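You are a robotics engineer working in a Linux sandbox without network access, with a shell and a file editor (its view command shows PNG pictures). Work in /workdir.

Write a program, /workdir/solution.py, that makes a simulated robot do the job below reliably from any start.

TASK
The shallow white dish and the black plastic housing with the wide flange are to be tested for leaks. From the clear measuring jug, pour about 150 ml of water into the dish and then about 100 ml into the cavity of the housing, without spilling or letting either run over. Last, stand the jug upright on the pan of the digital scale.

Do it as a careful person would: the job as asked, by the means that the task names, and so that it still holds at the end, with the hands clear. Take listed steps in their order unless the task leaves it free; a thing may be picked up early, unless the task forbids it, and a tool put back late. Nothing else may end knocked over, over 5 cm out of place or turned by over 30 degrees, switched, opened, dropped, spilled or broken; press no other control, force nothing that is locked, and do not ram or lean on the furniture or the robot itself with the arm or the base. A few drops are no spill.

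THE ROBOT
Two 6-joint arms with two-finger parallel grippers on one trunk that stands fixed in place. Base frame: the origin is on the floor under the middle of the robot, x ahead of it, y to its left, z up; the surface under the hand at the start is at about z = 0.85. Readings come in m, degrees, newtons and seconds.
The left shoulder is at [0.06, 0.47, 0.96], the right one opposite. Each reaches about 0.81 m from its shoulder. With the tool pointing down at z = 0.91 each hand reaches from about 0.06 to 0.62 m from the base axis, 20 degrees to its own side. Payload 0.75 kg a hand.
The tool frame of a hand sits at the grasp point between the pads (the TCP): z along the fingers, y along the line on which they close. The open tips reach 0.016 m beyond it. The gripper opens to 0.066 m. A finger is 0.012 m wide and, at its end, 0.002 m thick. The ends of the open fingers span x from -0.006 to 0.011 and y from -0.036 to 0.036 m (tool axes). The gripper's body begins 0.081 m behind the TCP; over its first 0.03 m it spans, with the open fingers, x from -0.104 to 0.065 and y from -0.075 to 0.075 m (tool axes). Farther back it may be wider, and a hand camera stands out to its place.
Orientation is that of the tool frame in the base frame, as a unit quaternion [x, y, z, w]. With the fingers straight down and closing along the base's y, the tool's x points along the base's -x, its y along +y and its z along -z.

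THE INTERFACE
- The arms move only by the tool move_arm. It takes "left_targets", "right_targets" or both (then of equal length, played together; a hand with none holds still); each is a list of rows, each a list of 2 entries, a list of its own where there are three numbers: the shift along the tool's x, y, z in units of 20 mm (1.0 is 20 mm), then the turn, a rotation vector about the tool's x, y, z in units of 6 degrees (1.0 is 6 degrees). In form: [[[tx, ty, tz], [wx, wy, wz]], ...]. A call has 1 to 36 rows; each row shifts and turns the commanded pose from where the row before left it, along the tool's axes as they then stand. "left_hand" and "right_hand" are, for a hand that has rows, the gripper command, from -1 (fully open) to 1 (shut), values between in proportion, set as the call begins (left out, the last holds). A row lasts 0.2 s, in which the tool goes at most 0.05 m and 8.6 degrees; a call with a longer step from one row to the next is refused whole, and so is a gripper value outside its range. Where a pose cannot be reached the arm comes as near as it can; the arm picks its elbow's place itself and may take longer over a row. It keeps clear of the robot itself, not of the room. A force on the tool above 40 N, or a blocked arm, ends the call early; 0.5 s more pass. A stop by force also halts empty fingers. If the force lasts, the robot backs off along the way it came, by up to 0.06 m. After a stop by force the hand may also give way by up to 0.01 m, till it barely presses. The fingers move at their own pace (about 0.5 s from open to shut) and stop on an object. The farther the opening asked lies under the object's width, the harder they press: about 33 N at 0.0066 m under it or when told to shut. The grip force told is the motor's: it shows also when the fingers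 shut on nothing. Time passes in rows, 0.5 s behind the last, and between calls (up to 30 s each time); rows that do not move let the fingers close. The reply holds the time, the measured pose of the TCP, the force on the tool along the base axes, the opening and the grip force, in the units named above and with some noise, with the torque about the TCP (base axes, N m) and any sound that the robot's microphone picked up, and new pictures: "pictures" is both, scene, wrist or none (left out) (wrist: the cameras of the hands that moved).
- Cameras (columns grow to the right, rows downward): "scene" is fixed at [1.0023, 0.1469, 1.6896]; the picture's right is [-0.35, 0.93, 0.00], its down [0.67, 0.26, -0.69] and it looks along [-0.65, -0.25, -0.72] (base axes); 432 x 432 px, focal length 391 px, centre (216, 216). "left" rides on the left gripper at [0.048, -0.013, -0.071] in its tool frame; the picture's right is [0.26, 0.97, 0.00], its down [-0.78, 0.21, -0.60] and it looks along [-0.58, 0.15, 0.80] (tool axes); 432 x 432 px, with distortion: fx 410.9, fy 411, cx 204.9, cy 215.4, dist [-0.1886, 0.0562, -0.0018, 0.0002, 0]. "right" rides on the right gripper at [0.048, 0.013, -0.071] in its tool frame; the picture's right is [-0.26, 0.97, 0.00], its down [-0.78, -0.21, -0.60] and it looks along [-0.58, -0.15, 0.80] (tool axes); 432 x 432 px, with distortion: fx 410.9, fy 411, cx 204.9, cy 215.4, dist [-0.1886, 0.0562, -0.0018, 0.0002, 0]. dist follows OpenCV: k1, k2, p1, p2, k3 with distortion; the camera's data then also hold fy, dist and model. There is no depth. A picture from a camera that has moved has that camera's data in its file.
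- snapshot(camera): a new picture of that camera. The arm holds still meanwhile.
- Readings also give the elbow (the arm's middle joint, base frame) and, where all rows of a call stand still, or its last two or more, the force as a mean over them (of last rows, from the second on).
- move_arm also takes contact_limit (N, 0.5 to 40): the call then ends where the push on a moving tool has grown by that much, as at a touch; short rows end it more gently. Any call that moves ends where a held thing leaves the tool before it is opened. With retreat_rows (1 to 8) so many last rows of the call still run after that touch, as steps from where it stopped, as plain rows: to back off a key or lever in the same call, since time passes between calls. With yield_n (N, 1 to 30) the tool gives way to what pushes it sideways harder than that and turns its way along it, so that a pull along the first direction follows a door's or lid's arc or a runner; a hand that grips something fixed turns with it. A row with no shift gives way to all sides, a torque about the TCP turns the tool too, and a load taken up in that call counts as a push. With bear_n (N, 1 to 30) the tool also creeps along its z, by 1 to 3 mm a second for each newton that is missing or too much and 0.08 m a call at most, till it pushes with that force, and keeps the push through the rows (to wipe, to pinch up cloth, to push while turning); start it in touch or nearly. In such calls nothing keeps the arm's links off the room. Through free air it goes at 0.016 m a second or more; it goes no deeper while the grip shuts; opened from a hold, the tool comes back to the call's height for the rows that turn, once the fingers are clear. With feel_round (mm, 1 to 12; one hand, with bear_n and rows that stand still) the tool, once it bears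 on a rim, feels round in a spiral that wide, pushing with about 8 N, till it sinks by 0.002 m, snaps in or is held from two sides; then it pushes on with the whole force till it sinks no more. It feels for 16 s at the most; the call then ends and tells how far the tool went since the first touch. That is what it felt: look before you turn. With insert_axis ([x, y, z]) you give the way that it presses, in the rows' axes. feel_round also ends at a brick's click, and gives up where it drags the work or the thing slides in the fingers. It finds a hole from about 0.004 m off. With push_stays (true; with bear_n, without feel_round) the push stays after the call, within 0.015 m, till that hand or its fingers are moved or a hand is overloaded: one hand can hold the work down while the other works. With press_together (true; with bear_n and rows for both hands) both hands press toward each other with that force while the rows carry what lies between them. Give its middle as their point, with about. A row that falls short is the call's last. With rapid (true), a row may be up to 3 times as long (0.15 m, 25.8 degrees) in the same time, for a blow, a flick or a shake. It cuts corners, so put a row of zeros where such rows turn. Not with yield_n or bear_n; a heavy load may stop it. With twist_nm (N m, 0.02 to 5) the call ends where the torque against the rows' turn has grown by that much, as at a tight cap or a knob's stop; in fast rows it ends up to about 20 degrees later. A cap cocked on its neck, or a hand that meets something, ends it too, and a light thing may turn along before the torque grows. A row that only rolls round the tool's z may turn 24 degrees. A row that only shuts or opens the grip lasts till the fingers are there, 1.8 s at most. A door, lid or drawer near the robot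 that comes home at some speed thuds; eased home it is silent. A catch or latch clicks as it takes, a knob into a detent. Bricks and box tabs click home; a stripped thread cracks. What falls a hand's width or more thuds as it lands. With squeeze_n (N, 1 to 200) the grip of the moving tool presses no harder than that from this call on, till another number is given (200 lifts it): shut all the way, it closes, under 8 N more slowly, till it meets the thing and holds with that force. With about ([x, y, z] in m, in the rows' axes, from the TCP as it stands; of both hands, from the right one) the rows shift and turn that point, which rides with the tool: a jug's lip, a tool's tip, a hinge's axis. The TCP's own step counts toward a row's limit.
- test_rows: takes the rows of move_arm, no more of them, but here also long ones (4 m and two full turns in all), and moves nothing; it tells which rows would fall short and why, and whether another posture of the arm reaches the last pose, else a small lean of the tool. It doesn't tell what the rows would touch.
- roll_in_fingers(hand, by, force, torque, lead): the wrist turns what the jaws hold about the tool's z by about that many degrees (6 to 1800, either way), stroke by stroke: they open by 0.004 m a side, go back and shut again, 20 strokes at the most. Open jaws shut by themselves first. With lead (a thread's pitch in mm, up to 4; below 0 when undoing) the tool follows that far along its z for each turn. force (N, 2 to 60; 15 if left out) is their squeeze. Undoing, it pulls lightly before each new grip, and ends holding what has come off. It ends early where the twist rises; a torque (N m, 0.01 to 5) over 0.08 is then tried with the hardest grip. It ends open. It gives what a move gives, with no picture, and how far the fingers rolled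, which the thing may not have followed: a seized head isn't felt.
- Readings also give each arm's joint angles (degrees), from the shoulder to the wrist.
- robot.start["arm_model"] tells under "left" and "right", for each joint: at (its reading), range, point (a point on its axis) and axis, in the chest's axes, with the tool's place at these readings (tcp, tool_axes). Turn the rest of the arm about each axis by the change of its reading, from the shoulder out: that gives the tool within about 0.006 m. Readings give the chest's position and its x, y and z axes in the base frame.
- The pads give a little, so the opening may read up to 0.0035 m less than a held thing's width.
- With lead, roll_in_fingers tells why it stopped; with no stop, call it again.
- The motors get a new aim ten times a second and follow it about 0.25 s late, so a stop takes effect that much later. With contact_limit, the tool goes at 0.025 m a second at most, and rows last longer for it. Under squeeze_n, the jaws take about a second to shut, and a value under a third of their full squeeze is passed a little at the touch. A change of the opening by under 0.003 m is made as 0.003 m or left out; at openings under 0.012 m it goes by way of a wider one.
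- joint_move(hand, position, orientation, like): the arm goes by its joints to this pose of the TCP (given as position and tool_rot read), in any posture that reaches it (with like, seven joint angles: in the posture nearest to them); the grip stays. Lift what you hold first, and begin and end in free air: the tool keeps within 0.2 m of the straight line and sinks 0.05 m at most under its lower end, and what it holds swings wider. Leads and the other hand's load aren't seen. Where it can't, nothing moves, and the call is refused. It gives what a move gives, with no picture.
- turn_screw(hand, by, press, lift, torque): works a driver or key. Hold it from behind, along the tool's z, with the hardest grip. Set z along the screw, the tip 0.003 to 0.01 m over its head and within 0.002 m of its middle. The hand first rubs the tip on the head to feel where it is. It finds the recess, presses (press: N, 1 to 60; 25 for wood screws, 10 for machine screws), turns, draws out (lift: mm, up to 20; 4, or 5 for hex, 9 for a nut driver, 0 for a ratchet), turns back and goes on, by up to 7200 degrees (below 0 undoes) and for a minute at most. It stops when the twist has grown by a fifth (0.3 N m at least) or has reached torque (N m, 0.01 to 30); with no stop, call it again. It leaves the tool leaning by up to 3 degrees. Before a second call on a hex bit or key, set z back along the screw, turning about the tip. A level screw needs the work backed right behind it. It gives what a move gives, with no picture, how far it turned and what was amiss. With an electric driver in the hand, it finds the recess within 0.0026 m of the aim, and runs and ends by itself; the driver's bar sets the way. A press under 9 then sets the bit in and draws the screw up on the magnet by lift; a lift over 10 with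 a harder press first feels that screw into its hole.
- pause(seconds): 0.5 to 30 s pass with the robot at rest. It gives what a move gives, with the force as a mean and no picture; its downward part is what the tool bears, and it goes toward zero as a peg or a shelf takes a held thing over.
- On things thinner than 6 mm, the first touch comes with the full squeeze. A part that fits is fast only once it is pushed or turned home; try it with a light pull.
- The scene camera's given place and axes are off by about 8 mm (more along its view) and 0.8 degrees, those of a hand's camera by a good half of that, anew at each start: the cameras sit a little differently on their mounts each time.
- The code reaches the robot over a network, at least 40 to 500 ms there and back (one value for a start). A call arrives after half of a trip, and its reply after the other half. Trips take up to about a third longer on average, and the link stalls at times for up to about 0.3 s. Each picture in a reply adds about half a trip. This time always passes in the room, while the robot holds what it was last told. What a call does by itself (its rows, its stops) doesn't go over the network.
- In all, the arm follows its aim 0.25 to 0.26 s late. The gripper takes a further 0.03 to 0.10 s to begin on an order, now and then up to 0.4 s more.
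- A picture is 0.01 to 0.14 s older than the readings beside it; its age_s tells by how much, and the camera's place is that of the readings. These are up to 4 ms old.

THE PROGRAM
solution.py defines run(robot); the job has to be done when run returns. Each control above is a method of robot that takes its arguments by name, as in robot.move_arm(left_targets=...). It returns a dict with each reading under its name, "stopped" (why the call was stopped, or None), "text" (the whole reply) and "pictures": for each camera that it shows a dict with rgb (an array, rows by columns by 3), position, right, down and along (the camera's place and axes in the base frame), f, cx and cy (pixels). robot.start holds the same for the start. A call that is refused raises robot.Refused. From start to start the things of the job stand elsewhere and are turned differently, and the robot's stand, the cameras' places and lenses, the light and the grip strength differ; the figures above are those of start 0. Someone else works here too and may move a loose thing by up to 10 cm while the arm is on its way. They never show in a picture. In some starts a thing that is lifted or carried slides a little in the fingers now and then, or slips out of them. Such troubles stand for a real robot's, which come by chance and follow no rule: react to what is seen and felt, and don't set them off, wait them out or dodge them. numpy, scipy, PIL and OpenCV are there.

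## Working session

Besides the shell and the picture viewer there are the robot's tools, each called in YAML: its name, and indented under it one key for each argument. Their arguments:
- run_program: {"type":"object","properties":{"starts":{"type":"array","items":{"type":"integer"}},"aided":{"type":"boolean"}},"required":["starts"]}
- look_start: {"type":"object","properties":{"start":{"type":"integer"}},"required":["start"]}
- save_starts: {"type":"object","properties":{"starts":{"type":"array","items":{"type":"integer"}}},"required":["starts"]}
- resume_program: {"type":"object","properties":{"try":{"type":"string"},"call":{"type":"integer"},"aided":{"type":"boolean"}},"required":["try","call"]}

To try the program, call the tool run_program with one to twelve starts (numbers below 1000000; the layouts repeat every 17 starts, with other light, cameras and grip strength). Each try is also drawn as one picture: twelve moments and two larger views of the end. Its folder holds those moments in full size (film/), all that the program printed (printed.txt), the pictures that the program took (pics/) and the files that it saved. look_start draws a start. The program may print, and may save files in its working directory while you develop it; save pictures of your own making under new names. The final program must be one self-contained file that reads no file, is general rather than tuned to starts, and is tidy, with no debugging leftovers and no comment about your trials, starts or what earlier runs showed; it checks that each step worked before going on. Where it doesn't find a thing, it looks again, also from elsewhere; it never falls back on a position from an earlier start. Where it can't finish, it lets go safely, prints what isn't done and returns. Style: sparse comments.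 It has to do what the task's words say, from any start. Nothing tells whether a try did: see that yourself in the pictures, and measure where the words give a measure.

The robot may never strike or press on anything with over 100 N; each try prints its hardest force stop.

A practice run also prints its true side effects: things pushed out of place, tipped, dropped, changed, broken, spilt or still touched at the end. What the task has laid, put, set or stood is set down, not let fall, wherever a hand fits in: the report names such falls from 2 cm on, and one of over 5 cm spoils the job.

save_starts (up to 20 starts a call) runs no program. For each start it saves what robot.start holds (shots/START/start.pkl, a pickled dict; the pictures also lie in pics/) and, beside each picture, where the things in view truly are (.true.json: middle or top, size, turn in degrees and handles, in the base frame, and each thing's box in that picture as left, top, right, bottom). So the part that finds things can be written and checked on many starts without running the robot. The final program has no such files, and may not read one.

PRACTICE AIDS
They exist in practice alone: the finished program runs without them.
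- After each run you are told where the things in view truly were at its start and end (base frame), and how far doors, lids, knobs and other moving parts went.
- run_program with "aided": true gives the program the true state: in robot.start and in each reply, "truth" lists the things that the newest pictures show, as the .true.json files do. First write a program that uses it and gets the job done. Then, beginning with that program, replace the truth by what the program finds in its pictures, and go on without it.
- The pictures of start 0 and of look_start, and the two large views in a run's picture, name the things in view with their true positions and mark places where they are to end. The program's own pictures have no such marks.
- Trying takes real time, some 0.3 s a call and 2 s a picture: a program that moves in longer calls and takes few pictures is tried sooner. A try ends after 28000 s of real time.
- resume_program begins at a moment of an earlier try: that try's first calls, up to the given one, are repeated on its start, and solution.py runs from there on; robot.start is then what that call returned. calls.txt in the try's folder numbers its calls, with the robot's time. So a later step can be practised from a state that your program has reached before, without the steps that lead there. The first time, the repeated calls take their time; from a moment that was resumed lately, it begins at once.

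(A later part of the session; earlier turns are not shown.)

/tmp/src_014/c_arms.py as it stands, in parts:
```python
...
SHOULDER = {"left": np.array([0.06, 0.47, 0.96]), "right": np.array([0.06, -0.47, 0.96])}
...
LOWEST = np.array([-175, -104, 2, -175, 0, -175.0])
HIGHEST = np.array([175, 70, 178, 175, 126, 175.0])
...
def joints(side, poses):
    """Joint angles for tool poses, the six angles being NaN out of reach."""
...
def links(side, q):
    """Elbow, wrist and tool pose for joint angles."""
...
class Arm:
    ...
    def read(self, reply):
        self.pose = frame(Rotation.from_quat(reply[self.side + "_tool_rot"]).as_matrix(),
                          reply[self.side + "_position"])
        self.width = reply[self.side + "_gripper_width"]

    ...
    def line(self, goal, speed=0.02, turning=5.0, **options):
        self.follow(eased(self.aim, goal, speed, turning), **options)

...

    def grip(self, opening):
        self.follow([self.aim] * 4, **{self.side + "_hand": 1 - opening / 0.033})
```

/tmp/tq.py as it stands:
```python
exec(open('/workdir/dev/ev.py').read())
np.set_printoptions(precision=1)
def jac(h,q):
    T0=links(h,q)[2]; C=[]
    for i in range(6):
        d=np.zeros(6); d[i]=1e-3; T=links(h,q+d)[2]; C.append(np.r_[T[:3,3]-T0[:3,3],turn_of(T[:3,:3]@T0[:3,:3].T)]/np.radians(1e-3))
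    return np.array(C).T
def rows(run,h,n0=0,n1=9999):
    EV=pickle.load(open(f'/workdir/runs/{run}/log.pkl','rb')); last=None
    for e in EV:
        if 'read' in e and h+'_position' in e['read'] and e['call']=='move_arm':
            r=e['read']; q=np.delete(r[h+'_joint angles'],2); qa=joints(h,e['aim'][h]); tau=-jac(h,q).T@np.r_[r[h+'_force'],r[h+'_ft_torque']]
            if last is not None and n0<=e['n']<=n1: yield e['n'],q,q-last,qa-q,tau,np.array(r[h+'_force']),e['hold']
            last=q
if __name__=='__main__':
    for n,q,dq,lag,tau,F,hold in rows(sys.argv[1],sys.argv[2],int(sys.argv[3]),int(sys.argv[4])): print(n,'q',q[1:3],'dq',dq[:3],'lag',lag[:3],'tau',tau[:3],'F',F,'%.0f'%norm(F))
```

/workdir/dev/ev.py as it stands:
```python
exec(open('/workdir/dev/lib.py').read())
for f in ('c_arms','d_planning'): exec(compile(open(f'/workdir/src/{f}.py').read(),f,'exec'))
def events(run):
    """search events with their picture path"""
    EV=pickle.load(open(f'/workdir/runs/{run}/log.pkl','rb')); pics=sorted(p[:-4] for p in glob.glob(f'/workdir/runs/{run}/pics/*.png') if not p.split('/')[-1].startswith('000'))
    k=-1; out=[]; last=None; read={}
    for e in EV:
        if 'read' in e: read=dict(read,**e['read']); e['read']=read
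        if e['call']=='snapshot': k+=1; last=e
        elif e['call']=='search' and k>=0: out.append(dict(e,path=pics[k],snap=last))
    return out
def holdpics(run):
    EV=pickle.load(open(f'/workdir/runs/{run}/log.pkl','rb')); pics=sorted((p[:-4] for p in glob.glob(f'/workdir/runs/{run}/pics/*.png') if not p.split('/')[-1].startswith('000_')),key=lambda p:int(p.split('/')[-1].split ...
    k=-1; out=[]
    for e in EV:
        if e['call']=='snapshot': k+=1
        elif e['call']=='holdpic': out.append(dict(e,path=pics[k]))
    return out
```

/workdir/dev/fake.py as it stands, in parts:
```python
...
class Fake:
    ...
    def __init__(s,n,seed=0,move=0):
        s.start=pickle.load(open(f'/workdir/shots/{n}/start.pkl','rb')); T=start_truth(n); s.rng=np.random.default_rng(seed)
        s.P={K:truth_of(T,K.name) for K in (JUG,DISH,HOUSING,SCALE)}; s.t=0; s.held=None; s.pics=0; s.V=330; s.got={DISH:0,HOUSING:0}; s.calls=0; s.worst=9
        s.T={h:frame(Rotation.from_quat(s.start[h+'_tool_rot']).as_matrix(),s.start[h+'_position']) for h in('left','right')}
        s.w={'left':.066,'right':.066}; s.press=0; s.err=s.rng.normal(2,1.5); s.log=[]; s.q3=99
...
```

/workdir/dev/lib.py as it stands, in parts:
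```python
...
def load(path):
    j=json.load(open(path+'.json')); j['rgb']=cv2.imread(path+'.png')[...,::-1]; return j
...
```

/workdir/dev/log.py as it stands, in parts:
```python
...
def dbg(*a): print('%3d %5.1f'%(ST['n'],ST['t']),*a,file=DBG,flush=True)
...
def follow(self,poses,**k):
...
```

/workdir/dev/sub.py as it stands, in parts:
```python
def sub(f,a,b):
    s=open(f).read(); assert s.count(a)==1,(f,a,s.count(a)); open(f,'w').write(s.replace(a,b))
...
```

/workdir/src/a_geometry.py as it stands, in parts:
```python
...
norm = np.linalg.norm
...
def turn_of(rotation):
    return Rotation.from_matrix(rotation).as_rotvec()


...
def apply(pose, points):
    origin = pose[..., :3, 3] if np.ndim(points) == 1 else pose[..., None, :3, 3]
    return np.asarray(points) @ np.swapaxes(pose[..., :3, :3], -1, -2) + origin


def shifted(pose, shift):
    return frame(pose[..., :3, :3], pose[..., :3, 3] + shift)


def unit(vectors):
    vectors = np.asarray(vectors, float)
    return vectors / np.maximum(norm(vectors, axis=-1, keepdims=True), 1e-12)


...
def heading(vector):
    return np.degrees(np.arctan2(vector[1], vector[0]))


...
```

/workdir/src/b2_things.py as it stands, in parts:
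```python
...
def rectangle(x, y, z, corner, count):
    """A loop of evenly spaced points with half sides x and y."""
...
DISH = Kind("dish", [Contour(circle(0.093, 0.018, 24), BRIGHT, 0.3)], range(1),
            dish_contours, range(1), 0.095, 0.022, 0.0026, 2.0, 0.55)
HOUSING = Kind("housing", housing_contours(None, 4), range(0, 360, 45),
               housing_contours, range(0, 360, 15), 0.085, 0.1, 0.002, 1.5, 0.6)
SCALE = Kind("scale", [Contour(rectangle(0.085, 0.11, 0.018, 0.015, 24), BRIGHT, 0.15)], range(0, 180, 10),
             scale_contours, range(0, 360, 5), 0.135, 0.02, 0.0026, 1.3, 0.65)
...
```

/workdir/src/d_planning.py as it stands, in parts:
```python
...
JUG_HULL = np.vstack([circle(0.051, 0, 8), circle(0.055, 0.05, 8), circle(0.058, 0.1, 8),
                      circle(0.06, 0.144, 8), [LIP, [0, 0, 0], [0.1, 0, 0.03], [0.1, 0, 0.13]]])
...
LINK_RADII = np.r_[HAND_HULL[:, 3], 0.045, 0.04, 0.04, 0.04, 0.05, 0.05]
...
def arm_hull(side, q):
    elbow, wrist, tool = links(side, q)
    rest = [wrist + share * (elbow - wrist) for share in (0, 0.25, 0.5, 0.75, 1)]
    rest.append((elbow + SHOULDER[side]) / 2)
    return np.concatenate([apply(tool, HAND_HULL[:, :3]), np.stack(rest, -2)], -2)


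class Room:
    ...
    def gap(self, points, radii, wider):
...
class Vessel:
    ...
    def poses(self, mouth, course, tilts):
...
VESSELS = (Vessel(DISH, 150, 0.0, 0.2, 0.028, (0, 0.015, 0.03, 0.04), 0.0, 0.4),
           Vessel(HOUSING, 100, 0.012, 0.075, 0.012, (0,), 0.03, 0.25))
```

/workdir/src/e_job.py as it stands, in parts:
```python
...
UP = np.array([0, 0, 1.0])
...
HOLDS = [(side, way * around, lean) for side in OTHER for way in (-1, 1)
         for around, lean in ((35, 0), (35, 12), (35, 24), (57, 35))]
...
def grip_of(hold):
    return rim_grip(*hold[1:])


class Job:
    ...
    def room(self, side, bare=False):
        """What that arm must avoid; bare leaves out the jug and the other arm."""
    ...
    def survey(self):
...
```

```bash
cd /workdir && cat > /tmp/tab.py <<'E'
import sys; sys.argv=sys.argv[:1]+sys.argv[1:]
args=sys.argv[1:]; sys.argv=sys.argv[:1]
exec(open('/workdir/dev/fake.py').read().split("if __name__")[0])
np.set_printoptions(precision=2,suppress=True,linewidth=200)
for n in args:
    F=Fake(n,0); j=Job(F); j.survey(); V=VESSELS[0]; place=j.places[DISH][:3,3]
    print(n,'dish',place,'dist %.3f head %.0f'%(norm((place-SHOULDER['right'])[:2]),heading(place-SHOULDER['right'])),'housing',j.places[HOUSING][:2,3],'scale',j.places[SCALE][:2,3])
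    tilts=np.linspace(48,72,7)
    for hold in HOLDS:
        if hold[0]!='right' or hold[2] not in (0,24,35): continue
        g=grip_of(hold); s=''
        for c in range(100,340,15):
            inward=unit((SHOULDER['right']-place)*[1,1,0]); mouth=place+0.03*inward
            jugs=V.poses(mouth,c,tilts); q=joints('right',jugs@g); room=j.room('right',bare=True)
            ga=room.gap(arm_hull('right',np.nan_to_num(q)),LINK_RADII,0).min(); gj=room.gap(apply(shifted(jugs,0.02*UP),JUG_HULL),0.0,0).min()
            s+=' %3.0f/%2.0f/%3.0f%s'%(np.nan_to_num(q[:,2]).min(),np.nan_to_num(q[:,4]).min(),np.ptp(np.nan_to_num(q),axis=0).max(),'a' if ga<0.01 else 'j' if gj<0.01 else 'l' if (HIGHEST-np.nan_to_num(q)).min()<5 or (np.nan_to_num(q)-LOWEST)[:,[3,5]].min()<5 else ' ')
        print('%4d/%2d'%hold[1:],s)
    print(' '*7,''.join('%12d'%c for c in range(100,340,15)))
E
python /tmp/tab.py 9 15 2
```

```text
9 dish [ 0.6  -0.08  0.85] dist 0.662 head 36 housing [0.34 0.31] scale [ 0.32 -0.07]
 -35/ 0    0/ 0/  6    0/ 0/  7    0/ 0/  8    0/ 0/ 84    0/ 0/ 71    0/ 0/ 72    0/ 0/ 72j   0/ 0/ 72j   0/ 0/111j   0/ 0/126j   0/ 0/129j   0/ 0/  6j   0/ 0/  7j   0/ 0/  7    0/ 0/  7    0/ 0/  6 
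 -35/24    0/ 0/107   46/85/ 22   57/68/ 27   62/51/ 39   63/33/ 63   59/15/112   51/ 5/246j  35/20/342j   0/ 0/159a   0/ 0/146a   0/ 0/  4j   0/ 0/  5j   0/ 0/  5j   0/ 0/  5    0/ 0/  5    0/ 0/  4 
 -57/35   23/107/ 22l  56/88/ 20   69/70/ 23   76/53/ 29   79/34/ 37   78/17/ 43   72/ 6/338j  62/21/355j  45/38/ 61j   0/ 0/145j   0/ 0/  2j   0/ 0/  3j   0/ 0/  3j   0/ 0/  3    0/ 0/  3    0/ 0/  2 
  35/ 0    0/ 0/  6    0/ 0/  7    0/ 0/  7    0/ 0/  7    0/ 0/  7    0/ 0/127    0/ 0/128j   0/ 0/121j   0/ 0/ 71j   0/ 0/ 73j   0/ 0/ 73j   0/ 0/ 72j   0/ 0/ 81j   0/ 0/ 90a   0/ 0/  8    0/ 0/  7 
  35/24    0/ 0/  4    0/ 0/  5    0/ 0/  5    0/ 0/  5    0/ 0/  5    0/ 0/  4    0/ 0/138j   0/ 0/153j  18/28/ 91j  45/11/327j  56/ 7/147j  62/25/ 81j  63/43/ 48j  60/60/ 32   52/77/ 24   28/95/ 22a
  57/35    0/ 0/  2    0/ 0/  2    0/ 0/  3    0/ 0/  3    0/ 0/  3    0/ 0/  2    0/ 0/134j  32/46/ 58a  55/29/ 66j  68/12/350j  76/ 9/ 39j  79/26/ 41j  78/44/ 32j  73/62/ 25   63/80/ 21   43/98/ 20 
                 100         115         130         145         160         175         190         205         220         235         250         265         280         295         310         325
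15 dish [ 0.58 -0.03  0.85] dist 0.681 head 40 housing [0.37 0.31] scale [0.33 0.03]
 -35/ 0    0/ 0/  6    0/ 0/  7j   0/ 0/  8j   0/ 0/  8j   0/ 0/ 71j   0/ 0/ 69j   0/ 0/ 67j   0/ 0/ 66j   0/ 0/ 87j   0/ 0/117j   0/ 0/122j   0/ 0/  6j   0/ 0/  7j   0/ 0/  7j   0/ 0/  7    0/ 0/  6 
 -35/24    0/ 0/  4    0/ 0/ 97j  45/74/ 26j  52/57/ 36j  55/39/ 55j  52/21/ 94j  44/ 4/167j  22/15/338j   0/ 0/158j   0/ 0/143j   0/ 0/  4j   0/ 0/  4j   0/ 0/  5j   0/ 0/  5j   0/ 0/  5    0/ 0/  4 
 -57/35    0/ 0/  2   38/94/ 21j  58/76/ 23j  68/57/ 28j  73/39/ 37j  72/21/ 48j  68/ 3/ 41j  58/16/353j  39/33/ 70a   0/ 0/145a   0/ 0/  2j   0/ 0/  2j   0/ 0/  3j   0/ 0/  3j   0/ 0/  2    0/ 0/  2 
  35/ 0    0/ 0/  5    0/ 0/  6j   0/ 0/  7j   0/ 0/  7j   0/ 0/  7j   0/ 0/  6j   0/ 0/122j   0/ 0/117j   0/ 0/ 88j   0/ 0/ 66j   0/ 0/ 67j   0/ 0/ 69j   0/ 0/ 71j   0/ 0/  8j   0/ 0/  8    0/ 0/  7 
  35/24    0/ 0/  4    0/ 0/  4j   0/ 0/  5j   0/ 0/  5j   0/ 0/  5j   0/ 0/  4j   0/ 0/  4j   0/ 0/142j   0/ 0/158j  22/15/338j  44/ 3/168j  52/21/ 95j  55/39/ 55j  52/57/ 36j  45/74/ 26   14/94/ 23l
  57/35    0/ 0/  2    0/ 0/  2j   0/ 0/  2j   0/ 0/  3j   0/ 0/  3j   0/ 0/  2j   0/ 0/  2j   0/ 0/145j  39/33/ 70j  58/16/353j  68/ 3/ 41j  72/21/ 48j  73/39/ 37j  68/57/ 28j  59/76/ 23   39/94/ 21 
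                 100         115         130         145         160         175         190         205         220         235         250         265         280         295         310         325
2 dish [ 0.55 -0.12  0.85] dist 0.601 head 36 housing [0.41 0.1 ] scale [ 0.33 -0.12]
 -35/ 0    0/ 0/124l  38/105/ 22   46/90/ 23   51/74/ 29   54/58/ 38   54/41/ 52   53/23/ 70   49/ 5/ 98j  43/12/ 78j  32/30/ 61j   0/ 0/145j   0/ 0/144    0/ 0/141a   0/ 0/  8    0/ 0/  7    0/ 0/  7 
 -35/24   57/97/ 18   73/80/ 20   79/64/ 26   83/47/ 37   84/30/ 60   81/13/113   75/ 6/282l  67/22/348j  54/39/ 69j  35/55/ 54j   0/ 0/151a   0/ 0/138    0/ 0/  5    0/ 0/  5    0/ 0/  5    0/ 0/  5 
 -57/35   64/104/ 18   80/87/ 18   89/70/ 20   95/53/ 25   97/36/ 29   96/20/ 38   91/14/ 41l  83/24/355j  72/39/ 49j  57/55/ 42j  32/71/ 38j   0/ 0/122l   0/ 0/  3    0/ 0/  3    0/ 0/  3    0/ 0/  2 
  35/ 0    0/ 0/  6    0/ 0/  7    0/ 0/  8    0/ 0/137    0/ 0/143    0/ 0/145   25/37/ 56   39/20/ 70j  47/ 2/108j  51/16/ 79j  54/34/ 59j  54/51/ 43   53/67/ 32   49/84/ 25   42/99/ 22   16/114/ 26a
  35/24    0/ 0/  4    0/ 0/  5    0/ 0/  5    0/ 0/  5    0/ 0/  5    0/ 0/147   16/61/ 55   48/45/ 61j  62/29/348j  72/12/330j  79/ 6/150j  83/23/ 77   84/40/ 45   81/57/ 30   76/74/ 22   64/90/ 19 
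  57/35    0/ 0/  2    0/ 0/  3    0/ 0/  3    0/ 0/  3    0/ 0/  3    0/ 0/137a  48/62/ 40   66/46/ 46j  79/30/355j  88/17/350j  95/15/ 41j  97/29/ 33   96/46/ 27   92/63/ 22   84/80/ 19   71/97/ 18 
                 100         115         130         145         160         175         190         205         220         235         250         265         280         295         310         325
```

```bash
cd /workdir && cat > /tmp/tq4.py <<'E'
exec(open('/tmp/tq.py').read().split("if __name__")[0])
out=[]
for run in sorted(glob.glob('/workdir/runs/01[248]_*')):
    run=run.split('/')[-1]; s=run[-2:]
    stops={int(l.split()[0]) for l in open(f'/workdir/runs/{run}/dbg.txt') if 'STOPPED' in l}
    for h in('left','right'):
        for n,q,dq,lag,tau,F,hold in rows(run,h):
            ld=bool(hold and hold[0]==h)
            if dq[1]<-0.3 and dq[2]>0.3 and n not in stops: out.append((ld,q[2]-dq[2],s,h[0],n,q[1]-dq[1],dq[:3],tau,norm(F),q[2]))
for ld in (True,False):
    for o in sorted([o for o in out if o[0]==ld],key=lambda o:o[1])[:22 if ld else 8]: print(ld,'q3 %.0f'%o[1],*o[2:5],'q2 %.0f'%o[5],'dq',o[6],'tau',o[7],'F %.0f K %.0f'%(o[8],o[8]*np.sin(np.radians(o[9]-11.3))))
E
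python /tmp/tq4.py
```

```text
True q3 11 26 r 51 q2 63 dq [ 0.  -0.9  1.3] tau [ -1.6 -12.9  -5.9  -3.4   1.3   0. ] F 23 K 1
True q3 13 26 r 52 q2 62 dq [ 0.  -4.3  2.1] tau [-1.  -7.5 -3.6 -2.2  0.4 -0. ] F 13 K 1
True q3 13 26 r 45 q2 63 dq [ 0.  -0.7  1. ] tau [-0.7 -4.  -1.6 -1.   1.   0. ] F 9 K 0
True q3 15 26 r 43 q2 61 dq [ 0.2 -0.7  0.4] tau [ 0.7  1.6 -0.   0.7 -2.1  0.1] F 13 K 1
True q3 23 24 r 89 q2 62 dq [-0.1 -0.7  3.7] tau [ 4.5 -3.  -0.   1.   4.9 -0.3] F 25 K 7
True q3 26 24 r 96 q2 59 dq [ 52.6 -58.8  80.4] tau [-0.7 -2.3 -6.3  0.4 -3.6 -0.1] F 16 K 16
True q3 38 24 r 72 q2 48 dq [ 50.6 -43.6  68.4] tau [ 1.9 -3.   3.2 -0.1  2.8 -0.2] F 20 K 20
True q3 38 27 r 80 q2 50 dq [ 67.2 -45.2  63.7] tau [ 0.3 -3.  -7.5  0.1 -4.2 -0.1] F 19 K 19
True q3 40 27 r 45 q2 48 dq [ 67.4 -43.4  61.8] tau [ 0.1 -2.5 -5.9 -0.1 -3.2 -0.1] F 14 K 14
True q3 41 27 r 113 q2 50 dq [ 70.1 -41.3  52.9] tau [ 0.5  1.8  1.7  0.1  0.2 -0.1] F 5 K 5
True q3 42 32 r 71 q2 54 dq [ 55.6 -50.4  65.4] tau [ 1.  -2.5  3.4 -0.2  2.5 -0.1] F 19 K 19
True q3 43 t7 r 45 q2 53 dq [ 46.8 -39.5  49.1] tau [-1.  -0.1  2.8  0.7  1.7  0.2] F 12 K 11
True q3 47 t7 r 29 q2 47 dq [ 48.5 -36.1  47.6] tau [ 0.4 -0.8 -1.6 -0.  -1.   0.2] F 4 K 4
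True q3 50 20 r 452 q2 27 dq [-1.  -5.1 13.8] tau [-0.3 -3.4 -7.1  0.3 -4.  -0.1] F 26 K 20
True q3 51 20 r 26 q2 35 dq [ 3.8 -3.1 17.8] tau [-3.5 -4.4  3.2  0.   4.9  0. ] F 30 K 25
True q3 51 t5 r 82 q2 38 dq [ 42.  -23.3  39.6] tau [ 0.8 -1.7  4.6 -0.2  3.7 -0.1] F 22 K 21
True q3 52 20 r 31 q2 35 dq [ 50.9 -25.2  41.1] tau [-0.  -1.4  3.8  0.2  3.   0.1] F 18 K 18
True q3 54 t5 r 127 q2 38 dq [ 43.8 -23.2  36.9] tau [ 1.4 -1.6  4.6  0.   3.7 -0.1] F 21 K 21
True q3 54 37 r 209 q2 32 dq [-29.2  -7.6  10.7] tau [-0.1 -5.2 -3.1  0.1  0.6 -0. ] F 12 K 10
True q3 54 41 l 245 q2 35 dq [-3.8 -4.1  7.5] tau [12.3  0.   0.1  1.5  2.1  0.2] F 29 K 22
True q3 54 45 r 67 q2 34 dq [ 52.  -26.7  40.5] tau [ 0.1  0.5  0.5  0.4 -0.4  0.1] F 3 K 3
True q3 55 24 l 235 q2 30 dq [-4.5 -2.7  5. ] tau [10.5  0.1  1.1  2.9  2.4  0.5] F 27 K 21
False q3 14 28 r 50 q2 56 dq [-21.9 -79.8  82.6] tau [-0.3  0.1  4.  -0.2  2.5 -0. ] F 14 K 14
False q3 20 23 l 15 q2 40 dq [-49.3 -63.8  77.5] tau [1.  0.5 3.4 0.9 1.9 0.1] F 12 K 12
False q3 29 44 l 15 q2 33 dq [  6.7 -52.6  83.8] tau [ 2.6  2.8  0.4  1.3 -1.1 -0.1] F 14 K 14
False q3 31 40 l 13 q2 32 dq [  6.6 -51.3  81.4] tau [ 2.4  3.1  0.9  0.9 -0.9 -0.2] F 14 K 14
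False q3 34 t3 l 13 q2 30 dq [  6.3 -49.5  78.2] tau [ 2.4  3.5  1.5  1.  -0.7 -0. ] F 15 K 14
False q3 34 43 r 30 q2 39 dq [-27.3 -64.2  62.5] tau [-0.2  0.1  4.1 -0.1  2.8  0. ] F 14 K 14
False q3 36 20 l 15 q2 29 dq [  6.8 -48.6  77. ] tau [ 2.3  3.2  1.   1.1 -0.8  0. ] F 14 K 14
False q3 38 24 l 272 q2 32 dq [ -5.7 -19.6  46.1] tau [ 1.3  3.3 -3.2  0.2 -3.9  0. ] F 22 K 21
```

```bash
cd /workdir && ls shots/15 shots/15/pics runs/018_start49 runs/018_start49/film; python -c "
from PIL import Image
import glob
a=Image.open(sorted(glob.glob('shots/15/pics/*scene.png'))[0]).resize((864,864),Image.LANCZOS); a.save('/tmp/v.png')"
```

```text
runs/018_start49:
calls.txt
dbg.txt
film
film.png
log.pkl
pics
printed.txt
solution.py

runs/018_start49/film:
00_0s.png
01_7s.png
02_10s.png
03_13s.png
04_20s.png
05_26s.png
06_47s.png
07_47s.png
08_53s.png
09_58s.png
10_63s.png
11_66s.png

shots/15:
pics
start.pkl

shots/15/pics:
000_left.json
000_left.png
000_left.true.json
000_right.json
000_right.png
000_right.true.json
000_scene.json
000_scene.png
000_scene.true.json
```

View /tmp/v.png

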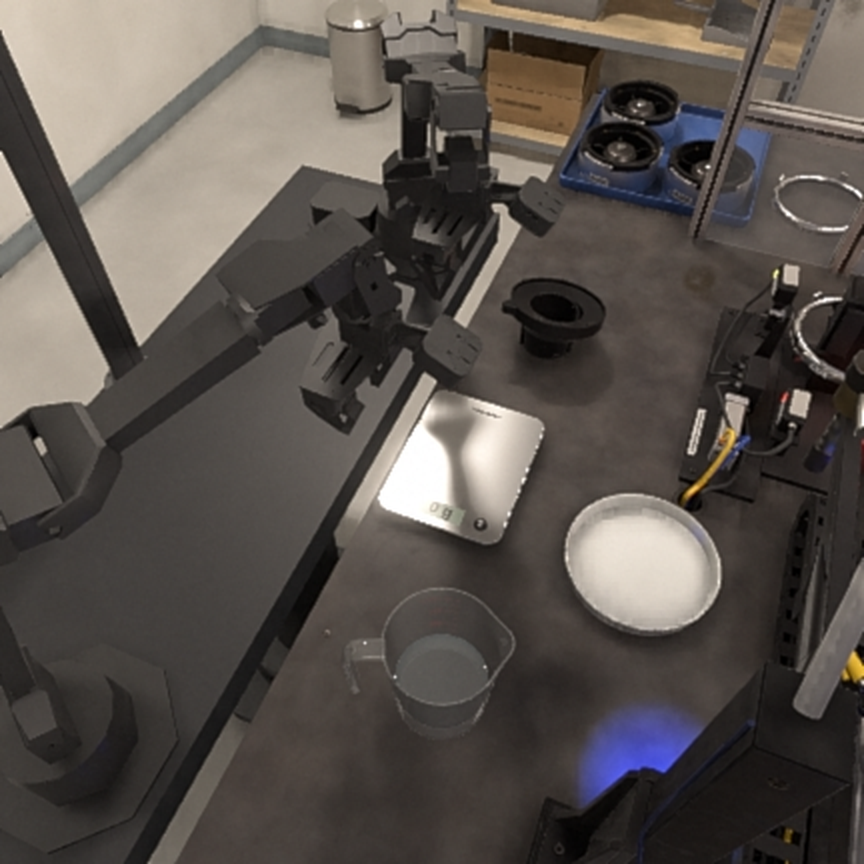

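```bash
cd /workdir && cat > /tmp/bp.py <<'E'
exec(open('/workdir/dev/lib.py').read())
import pickle
np.set_printoptions(precision=3,suppress=True)
s=pickle.load(open('shots/15/start.pkl','rb')); p=s['pictures']['scene']
def bp(u,v,z):
    d=np.array(p['along'])+np.array(p['right'])*(u/2-p['cx'])/p['f']+np.array(p['down'])*(v/2-p['cy'])/p['f']; e=np.array(p['position']); return e+d*(z-e[2])/d[2]
for n,u,v in (('cable foot',688,503),('plate corner',681,478),('plate corner2',755,498),('plate far',722,308),('cable top',732,435),('sensor',795,405),('sensor2',785,278),('duct',790,560),('duct',780,640),('dish',642,563)):
    print(n,[bp(u,v,z)[:2] for z in (0.85,0.9,0.95)])
E
python /tmp/bp.py; python - <<'E'
import glob
from PIL import Image
print(glob.glob('/workdir/runs/018_start49/pics/*'))
E
```

```text
cable foot [array([0.637, 0.093]), array([0.631, 0.056]), array([0.624, 0.02 ])]
plate corner [array([0.621, 0.13 ]), array([0.615, 0.091]), array([0.61 , 0.052])]
plate corner2 [array([0.718, 0.134]), array([0.707, 0.095]), array([0.696, 0.056])]
plate far [array([0.62 , 0.488]), array([0.615, 0.428]), array([0.609, 0.368])]
cable top [array([0.674, 0.23 ]), array([0.665, 0.185]), array([0.657, 0.141])]
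sensor [array([0.751, 0.32 ]), array([0.738, 0.27 ]), array([0.725, 0.22 ])]
sensor2 [array([0.707, 0.601]), array([0.696, 0.535]), array([0.686, 0.469])]
duct [array([0.771, 0.056]), array([0.757, 0.022]), array([ 0.743, -0.013])]
duct [array([ 0.772, -0.057]), array([ 0.757, -0.085]), array([ 0.743, -0.113])]
dish [array([ 0.6  , -0.017]), array([ 0.595, -0.048]), array([ 0.591, -0.078])]
['/workdir/runs/018_start49/pics/000_scene.png', '/workdir/runs/018_start49/pics/000_left.json', '/workdir/runs/018_start49/pics/003_right.png', '/workdir/runs/018_start49/pics/000_left.png', '/workdir/runs/018_start49/pics/007_scene.png', '/workdir/runs/018_start49/pics/017_left.json', '/workdir/runs/018_start49/pics/000_scene.json', '/workdir/runs/018_start49/pics/020_left.png', '/workdir/runs/018_start49/pics/025_scene.json', '/workdir/runs/018_start49/pics/000_right.png', '/workdir/runs/018_start49/pics/020_left.json', '/workdir/runs/018_start49/pics/017_left.png', '/workdir/runs/018_start49/pics/022_left.json', '/workdir/runs/018_start49/pics/025_scene.png', '/workdir/runs/018_start49/pics/007_scene.json', '/workdir/runs/018_start49/pics/004_scene.json', '/workdir/runs/018_start49/pics/004_scene.png', '/workdir/runs/018_start49/pics/022_left.png', '/workdir/runs/018_start49/pics/003_right.json', '/workdir/runs/018_start49/pics/000_right.json']
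```

View /workdir/runs/018_start49/film/07_47s.png

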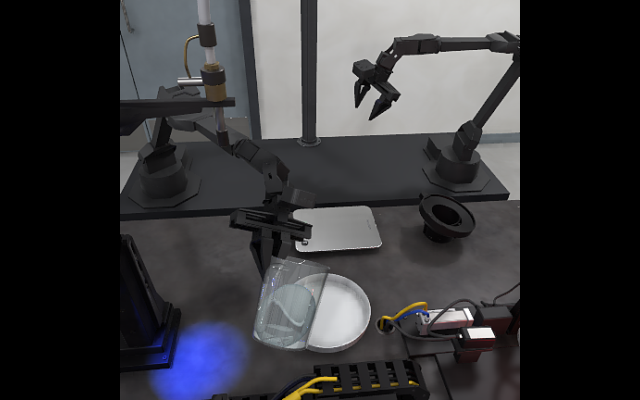

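```bash
cd /workdir && cat > /tmp/rect.py <<'E'
exec(open('/workdir/dev/lib.py').read())
import pickle
from PIL import Image
tiles=[]
for n in range(20):
    s=pickle.load(open(f'shots/{n}/start.pkl','rb')); p=s['pictures']['scene']
    xs=np.linspace(0.85,0.5,175); ys=np.linspace(0.3,-0.2,250); X,Y=np.meshgrid(xs,ys,indexing='ij'); P=np.stack([X,Y,0*X+0.85],-1)-p['position']
    d=P@p['along']; u=P@p['right']/d*p['f']+p['cx']; v=P@p['down']/d*p['f']+p['cy']
    im=cv2.remap(np.ascontiguousarray(p['rgb']),u.astype('f'),v.astype('f'),cv2.INTER_LINEAR); im=(255*(im/255.)**0.6).astype('uint8')
    r=lambda x:int((0.85-x)*500); c=lambda y:int((0.3-y)*500)
    cv2.rectangle(im,(0,0),(c(-0.04),r(0.6)),(255,0,0),1); cv2.line(im,(0,r(0.745)),(250,r(0.745)),(0,255,0),1); cv2.putText(im,str(n),(3,170),0,0.5,(255,255,0),1)
    tiles.append(im)
Image.fromarray(np.vstack([np.hstack(tiles[i:i+5]) for i in range(0,20,5)])).save('/tmp/v.png')
E
python /tmp/rect.py
```

```text
(no output)
```

View /tmp/v.png

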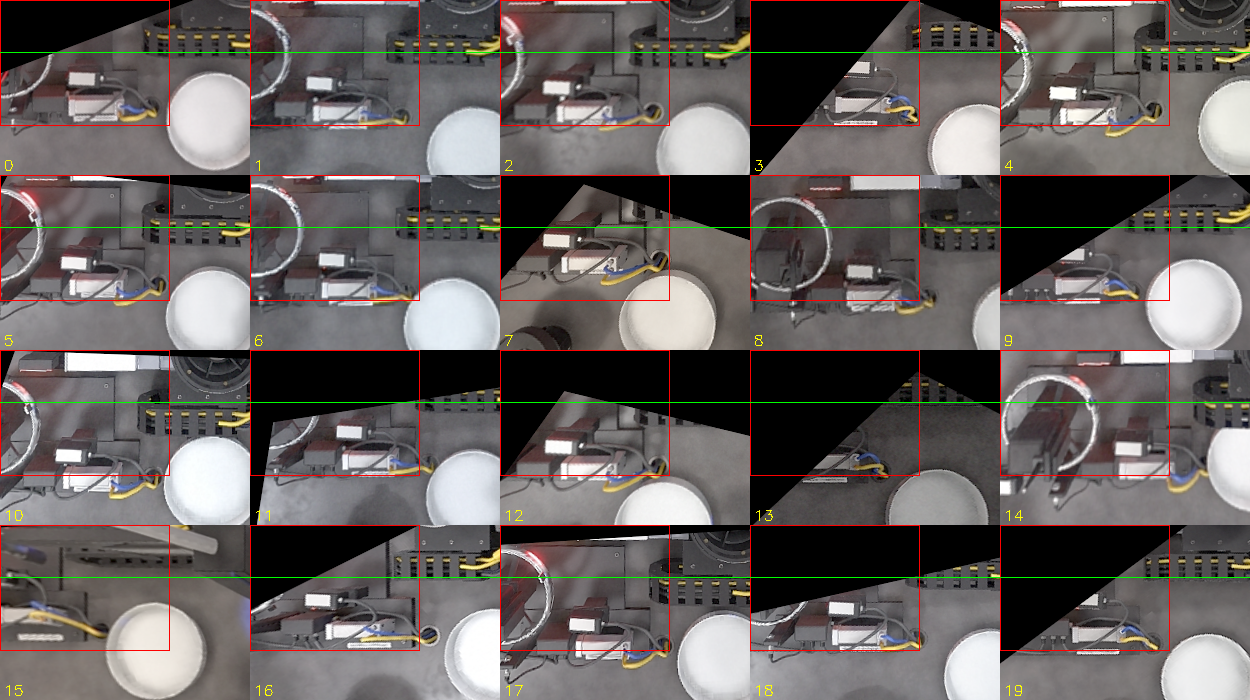

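```bash
cd /workdir && cp -r src /tmp/src_018 && cat dev/build.sh && cat dev/sub.py && sed -n 20,30p runs/018_start43/calls.txt | cut -c1-200
cat > /tmp/ed.py <<'E'
exec(open('/workdir/dev/sub.py').read())
sub('/workdir/src/c_arms.py','''    def grip(self, opening):''','''    def draw_back(self):
        """Raise the shoulder and bend the elbow by turns. Together, their friction would read as a force."""
        def turn_joints(shoulder, elbow):
            q = joints(self.side, self.pose)
            self.line(shifted(self.pose, links(self.side, q + [0, shoulder, elbow, 0, 0, 0])[1] - links(self.side, q)[1]))

        turn_joints(-8, -0.7)
        for _ in range(4):
            if not joints(self.side, self.pose)[2] < 66:
                break
            turn_joints(0, 8)
            turn_joints(-8, -0.7)

    def grip(self, opening):''')
E
python /tmp/ed.py
cat > dev/esc.py <<'E'

def run(robot):
    arm=Arm(robot,'right'); f=robot.move_arm
    class P:
        def move_arm(s,**k):
            r=robot.move_arm(**k); print(np.round(r['right_joint angles'],1),np.round(r['right_position'],3),np.round(norm(r['right_force'])),r['stopped']); return r
    arm.robot=P(); print(np.round(robot.start['right_joint angles'],1),robot.start['right_position'],robot.start['text'])
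    arm.draw_back()
E
sh dev/build.sh dev/esc.py
```

```text
#!/bin/bash
cd /workdir; cat src/a_geometry.py src/b_vision.py src/b2_things.py src/c_arms.py src/d_planning.py src/e_job.py "$@" > solution.py
def sub(f,a,b):
    s=open(f).read(); assert s.count(a)==1,(f,a,s.count(a)); open(f,'w').write(s.replace(a,b))
def between(f,a,b,new):
    s=open(f).read(); assert s.count(a)==1,(f,a,s.count(a)); i=s.index(a); k=s.index(b,i); open(f,'w').write(s[:i]+new+s[k:])
T='src/b2_things.py'; P='src/d_planning.py'; J='src/e_job.py'; V='src/b_vision.py'; A='src/c_arms.py'; G='src/a_geometry.py'
20 45.3 s snapshot
21 48.1 s move_arm
22 49.0 s move_arm
23 50.0 s move_arm
24 51.3 s move_arm
25 52.7 s move_arm
26 54.4 s move_arm
27 56.2 s move_arm
28 58.4 s move_arm
29 61.7 s move_arm
30 65.0 s move_arm
```

resume_program:
  try: "018_start43"
  call: 24

```text
start 43: the program crashed; ended at 53 s after 1 calls; force stops 2, the hardest at 40 N; side effects: jug tipped; jug is still touched; jug does not stay where it was left; picture: runs/019_start43/film.png
truly, at the start (base frame, m): measuring jug middle [0.388, -0.292, 0.922], turned 6.0 degrees; weighing dish middle [0.596, -0.081, 0.861], turned -100.0 degrees; plastic housing middle [0.346, 0.32, 0.9], turned -118.0 degrees; digital scale pan top [0.325, -0.048, 0.868], turned 0.0 degrees; digital scale tare button middle [0.38, -0.152, 0.869], slid to -0.0 (shut 0.0, open 0.002); digital scale middle [0.325, -0.066, 0.859], turned 0.0 degrees
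truly, at the end (base frame, m): measuring jug middle [0.643, -0.16, 0.978], turned -26.0 degrees; weighing dish middle [0.596, -0.081, 0.861], turned -100.0 degrees; plastic housing middle [0.346, 0.32, 0.9], turned -118.0 degrees; digital scale pan top [0.325, -0.048, 0.868], turned 0.0 degrees; twelfth chain link middle [0.774, -0.165, 0.861], turned to -0.0 degrees (shut -4.0, open 46.0); last chain link middle [0.774, -0.195, 0.861], turned to -0.0 degrees (shut -4.0, open 46.0); tenth chain link middle [0.774, -0.105, 0.861], turned to 0.0 degrees (shut -4.0, open 46.0); first chain link middle [0.774, -0.015, 0.933], turned to 1.5 degrees (shut -4.0, open 46.0); ninth chain link middle [0.774, -0.075, 0.861], turned to 0.0 degrees (shut -4.0, open 46.0); second chain link middle [0.774, 0.015, 0.933], turned to -1.7 degrees (shut -4.0, open 46.0); eighth chain link middle [0.774, -0.045, 0.861], turned to 0.0 degrees (shut -4.0, open 46.0); seventh chain link middle [0.774, -0.015, 0.861], turned to -0.0 degrees (shut -4.0, open 46.0); third chain link middle [0.774, 0.041, 0.923], turned to 44.4 degrees (shut -4.0, open 46.0); swing clamp middle [0.902, -0.244, 1.079], turned to 0.0 degrees (shut 0.0, open 90.0); sixth chain link middle [0.774, 0.015, 0.861], turned to 44.5 degrees (shut -4.0, open 46.0); digital scale tare button middle [0.38, -0.152, 0.869], slid to -0.0 (shut 0.0, open 0.002)
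truly, parts that move: digital scale tare button slides from 0 (shut) to 2 (open) mm: -0 at the start, -0 to -0 on the way, -0 at the end; last chain link turns from -4 (shut) to 46 (open) degrees: -0 at the start, -0 to -0 on the way, -0 at the end; twelfth chain link turns from -4 (shut) to 46 (open) degrees: -0 at the start, -0 to -0 on the way, -0 at the end; eleventh chain link turns from -4 (shut) to 46 (open) degrees: -0 at the start, -0 to -0 on the way, -0 at the end; tenth chain link turns from -4 (shut) to 46 (open) degrees: 0 at the start, 0 to 0 on the way, 0 at the end; ninth chain link turns from -4 (shut) to 46 (open) degrees: 0 at the start, 0 to 0 on the way, 0 at the end; first chain link turns from -4 (shut) to 46 (open) degrees: 1.5 at the start, 1.5 to 1.5 on the way, 1.5 at the end; second chain link turns from -4 (shut) to 46 (open) degrees: -1.7 at the start, -1.7 to -1.7 on the way, -1.7 at the end
.4 -48.6  58.2  22.5] [0.6312, -0.1731, 1.0364] time_s: 51.3
left_position: [0.0293, 0.143, 1.0593]
left_tool_rot: [0.497, 0.846, -0.168, 0.1]
left_force: [-1.5, -2.5, 3.7]
left_ft_torque: [0.42, -0.08, 0.05]
left_gripper_width: 0.0661
left_grip_force: 0.0
left_joint angles: [97.1, -20.1, 0.0, 113.6, -3.1, 64.3, 37.0]
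left_elbow: [0.066, 0.5169, 1.2621]
right_position: [0.6312, -0.1731, 1.0364]
right_tool_rot: [-0.243, 0.855, -0.218, 0.403]
right_force: [-22.0, -17.8, -10.6]
right_ft_torque: [0.03, -0.15, 0.28]
right_gripper_width: 0.0028
right_grip_force: 33.2
right_joint angles: [38.9, 37.5, 0.0, 54.4, -48.6, 58.2, 22.5]
right_elbow: [0.239, -0.3259, 1.1619]
right joints allow a turn about the tool's z of: [150.0, -190.0]
chest position: [0.0001, -0.0001, 0.9599]
chest axes: [[1.0, 0.0, -0.0001], [0.0, 1.0, 0.0], [0.0001, 0.0, 1.0]]
stops so far: 1, the hardest at 40 N
stopped in row 4 (right hand): the force on the tool passed its limit at 40 N (the readings are from after the stop); the commanded pose is now the measured one
[ 38.8  37.5   0.   54.3 -46.4  61.2  18.8] [ 0.624 -0.178  1.029] 10.0 stopped in row 6 (right hand): the force on the tool passed its limit at 40 N (the readings are from after the stop); the commanded pose is now the measured one
Traceback (most recent call last):
  File "solution.py", line 1578, in run
    arm.draw_back()
    ~~~~~~~~~~~~~^^
  File "solution.py", line 653, in draw_back
    turn_joints(-8, -0.7)
    ~~~~~~~~~~~^^^^^^^^^^
  File "solution.py", line 651, in turn_joints
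    self.line(shifted(self.pose, links(self.side, q + [0, shoulder, elbow, 0, 0, 0])[1] - links(self.side, q)[1]))
    ~~~~~~~~~^^^^^^^^^^^^^^^^^^^^^^^^^^^^^^^^^^^^^^^^^^^^^^^^^^^^^^^^^^^^^^^^^^^^^^^^^^^^^^^^^^^^^^^^^^^^^^^^^^^^^
  File "solution.py", line 637, in line
    self.follow(eased(self.aim, goal, speed, turning), **options)
    ~~~~~~~~~~~^^^^^^^^^^^^^^^^^^^^^^^^^^^^^^^^^^^^^^^^^^^^^^^^^^
  File "solution.py", line 634, in follow
    raise Setback(f"the {self.side} arm was stopped ({reply['stopped'] or 'out of reach'})")
<run_path>.Setback: the right arm was stopped (stopped in row 6 (right hand): the force on the tool passed its limit at 40 N (the readings are from after the stop); the commanded pose is now the measured one)
```

```bash
cd /workdir && ls runs/019_start43/film runs/018_start43/pics; python -c "
from PIL import Image
import glob
a=Image.open(sorted(glob.glob('runs/018_start43/pics/*scene.png'))[-1]).resize((800,800),Image.LANCZOS)
b=Image.open(sorted(glob.glob('runs/019_start43/film/*.png'))[-1]).crop((120,0,520,400)).resize((800,800),Image.LANCZOS)
c=Image.new('RGB',(1600,800)); c.paste(a,(0,0)); c.paste(b,(800,0)); c=c.point(lambda v:255*(v/255)**0.7); c.save('/tmp/v.png')"
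```

```text
runs/018_start43/pics:
000_left.json
000_left.png
000_right.json
000_right.png
000_scene.json
000_scene.png
003_right.json
003_right.png
004_scene.json
004_scene.png
007_scene.json
007_scene.png
017_left.json
017_left.png
020_left.json
020_left.png
022_left.json
022_left.png
025_scene.json
025_scene.png

runs/019_start43/film:
00_0s.png
01_6s.png
02_6s.png
03_12s.png
04_18s.png
05_25s.png
06_25s.png
07_33s.png
08_45s.png
09_51s.png
10_51s.png
11_53s.png
```

View /tmp/v.png

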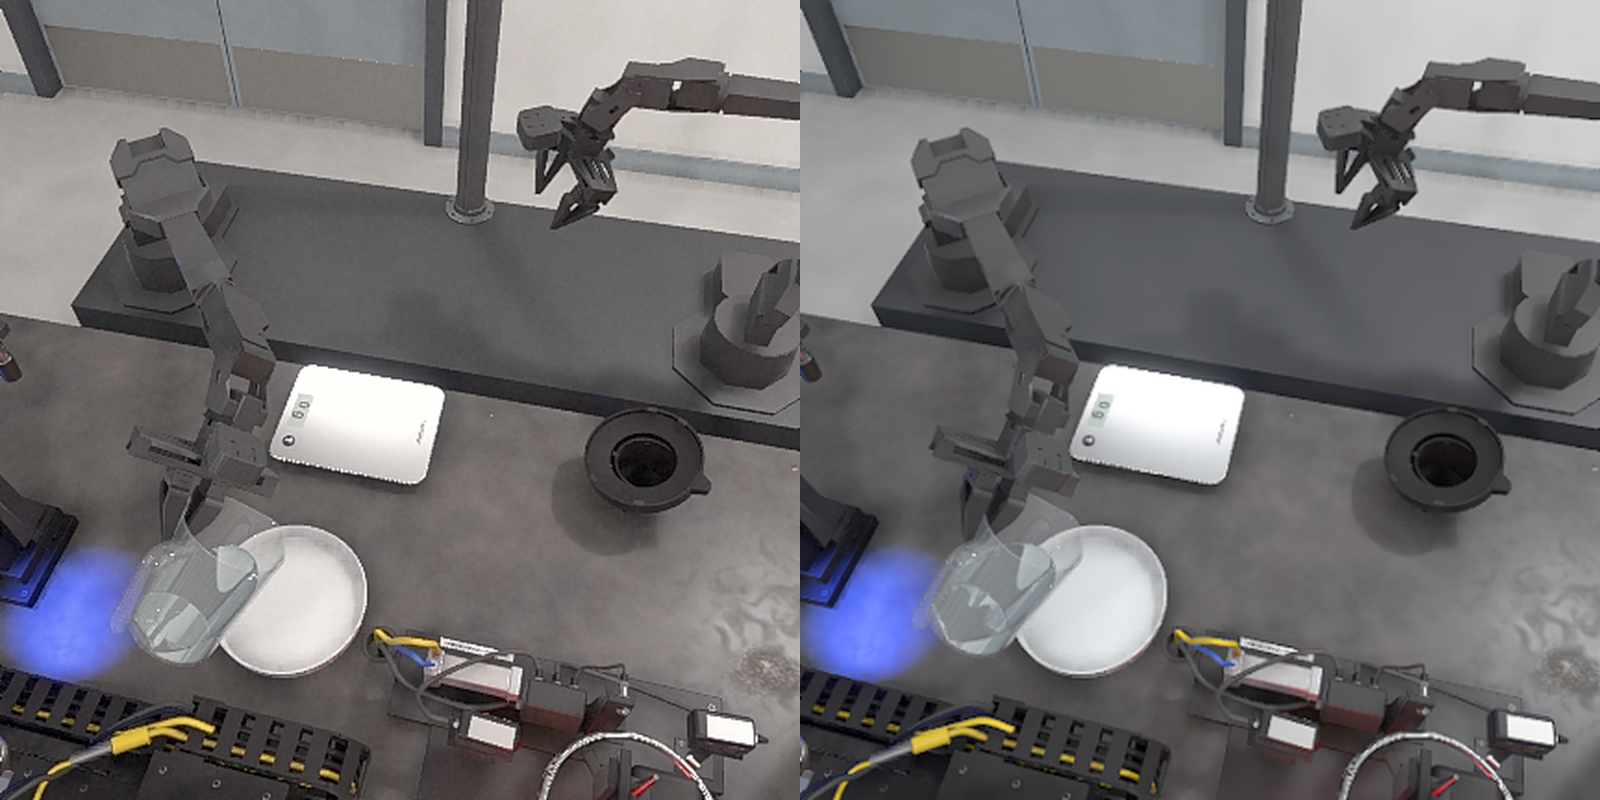

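```bash
cd /workdir && cat > dev/esc.py <<'E'

def jac(h,q):
    T0=links(h,q)[2]; C=[]
    for i in range(6):
        d=np.zeros(6); d[i]=1e-3; T=links(h,q+d)[2]; C.append(np.r_[T[:3,3]-T0[:3,3],turn_of(T[:3,:3]@T0[:3,:3].T)]/np.radians(1e-3))
    return np.array(C).T
def run(robot):
    np.set_printoptions(precision=1,suppress=True,linewidth=200)
    arm=Arm(robot,'right')
    class P:
        def move_arm(s,**k):
            r=robot.move_arm(**k); q=np.delete(r['right_joint angles'],2)
            print('q',q[:3],'lag',(joints('right',arm.aim)-q)[:3],'tau',-jac('right',q).T@np.r_[r['right_force'],r['right_ft_torque']],'F',np.array(r['right_force']),(r['stopped'] or '')[:18]); return r
    arm.robot=P(); q=joints('right',arm.pose)
    try:
        for k in range(1,15):
            arm.follow([links('right',q+[0,-k,-min(0.3*k,1.2),0,0,0])[2]])
    except Setback: pass
E
sh dev/build.sh dev/esc.py
```

```text
(no output)
```

resume_program:
  try: "018_start43"
  call: 24

```text
start 43: the program ran to its end; ended at 59 s after 9 calls; force stops 2, the hardest at 40 N; side effects: jug tipped; jug is still touched; jug does not stay where it was left; picture: runs/020_start43/film.png
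truly, at the start (base frame, m): measuring jug middle [0.388, -0.292, 0.922], turned 6.0 degrees; weighing dish middle [0.596, -0.081, 0.861], turned -100.0 degrees; plastic housing middle [0.346, 0.32, 0.9], turned -118.0 degrees; digital scale pan top [0.325, -0.048, 0.868], turned 0.0 degrees; digital scale tare button middle [0.38, -0.152, 0.869], slid to -0.0 (shut 0.0, open 0.002); digital scale middle [0.325, -0.066, 0.859], turned 0.0 degrees
truly, at the end (base frame, m): measuring jug middle [0.652, -0.151, 0.986], turned -30.0 degrees; weighing dish middle [0.596, -0.081, 0.861], turned -100.0 degrees; plastic housing middle [0.346, 0.32, 0.9], turned -118.0 degrees; digital scale pan top [0.325, -0.048, 0.868], turned 0.0 degrees; twelfth chain link middle [0.774, -0.165, 0.861], turned to -0.0 degrees (shut -4.0, open 46.0); last chain link middle [0.774, -0.195, 0.861], turned to -0.0 degrees (shut -4.0, open 46.0); first chain link middle [0.774, -0.015, 0.933], turned to 1.5 degrees (shut -4.0, open 46.0); ninth chain link middle [0.774, -0.075, 0.861], turned to 0.0 degrees (shut -4.0, open 46.0); second chain link middle [0.774, 0.015, 0.933], turned to -1.7 degrees (shut -4.0, open 46.0); eighth chain link middle [0.774, -0.045, 0.861], turned to 0.0 degrees (shut -4.0, open 46.0); seventh chain link middle [0.774, -0.015, 0.861], turned to -0.0 degrees (shut -4.0, open 46.0); third chain link middle [0.774, 0.041, 0.923], turned to 44.4 degrees (shut -4.0, open 46.0); swing clamp middle [0.902, -0.244, 1.079], turned to 0.0 degrees (shut 0.0, open 90.0); sixth chain link middle [0.774, 0.015, 0.861], turned to 44.5 degrees (shut -4.0, open 46.0); slide carriage middle [0.909, -0.136, 0.937], slid to -0.0 (shut 0.0, open 0.308); fourth chain link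 middle [0.774, 0.051, 0.897], turned to 45.6 degrees (shut -4.0, open 46.0)
truly, parts that move: digital scale tare button slides from 0 (shut) to 2 (open) mm: -0 at the start, -0 to -0 on the way, -0 at the end; twelfth chain link turns from -4 (shut) to 46 (open) degrees: -0 at the start, -0 to -0 on the way, -0 at the end; last chain link turns from -4 (shut) to 46 (open) degrees: -0 at the start, -0 to -0 on the way, -0 at the end; first chain link turns from -4 (shut) to 46 (open) degrees: 1.5 at the start, 1.5 to 1.5 on the way, 1.5 at the end; ninth chain link turns from -4 (shut) to 46 (open) degrees: 0 at the start, 0 to 0 on the way, 0 at the end; second chain link turns from -4 (shut) to 46 (open) degrees: -1.7 at the start, -1.7 to -1.7 on the way, -1.7 at the end; eighth chain link turns from -4 (shut) to 46 (open) degrees: 0 at the start, 0 to 0 on the way, 0 at the end; seventh chain link turns from -4 (shut) to 46 (open) degrees: -0 at the start, -0 to -0 on the way, -0 at the end
q [38.8 37.5 54.3] lag [ 0.1 -1.2 -0.1] tau [ 0.3 -4.2 -3.8 -1.  -1.8  0.1] F [-5.3 -2.8 -6.8] 
q [38.8 37.5 54.3] lag [ 0.1 -2.2 -0.4] tau [-1.2 -6.1 -2.7 -1.   0.7  0.1] F [ 4.6  4.3 -8.9] 
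q [38.8 37.4 54.2] lag [ 0.1 -3.1 -0.6] tau [-3.  -7.6 -1.4 -1.1  2.7  0.1] F [15.1 13.3 -9.2] 
q [38.8 37.4 54.2] lag [ 0.1 -4.1 -0.9] tau [-5.2 -8.3  1.3 -1.1  5.7  0. ] F [29.6 24.8 -7.6] 
q [38.8 37.4 54.3] lag [ 0.1 -5.1 -1. ] tau [ 0.1 -2.3 -0.6 -0.4  0.7 -0. ] F [ 4.8  2.  -3. ] 
q [38.8 37.4 54.2] lag [ 0.1 -6.1 -0.9] tau [-2.7 -3.8  1.7 -0.5  3.9 -0. ] F [19.3 14.6 -2.9] 
q [38.8 37.3 54.6] lag [ 0.1 -7.  -1.3] tau [-3.7 -6.   1.  -0.8  4.3 -0. ] F [21.6 17.9 -5.8] 
q [38.8 37.3 54.6] lag [ 0.1 -8.  -1.3] tau [-3.5 -7.8  0.3 -1.1  4.6  0. ] F [24.3 18.7 -8.5] 
q [38.8 37.3 54.6] lag [ 0.1 -9.  -1.3] tau [ 0.9 -2.4 -3.5 -0.7 -2.   0.1] F [-9.5 -7.  -5.4] stopped in row 1 (
```

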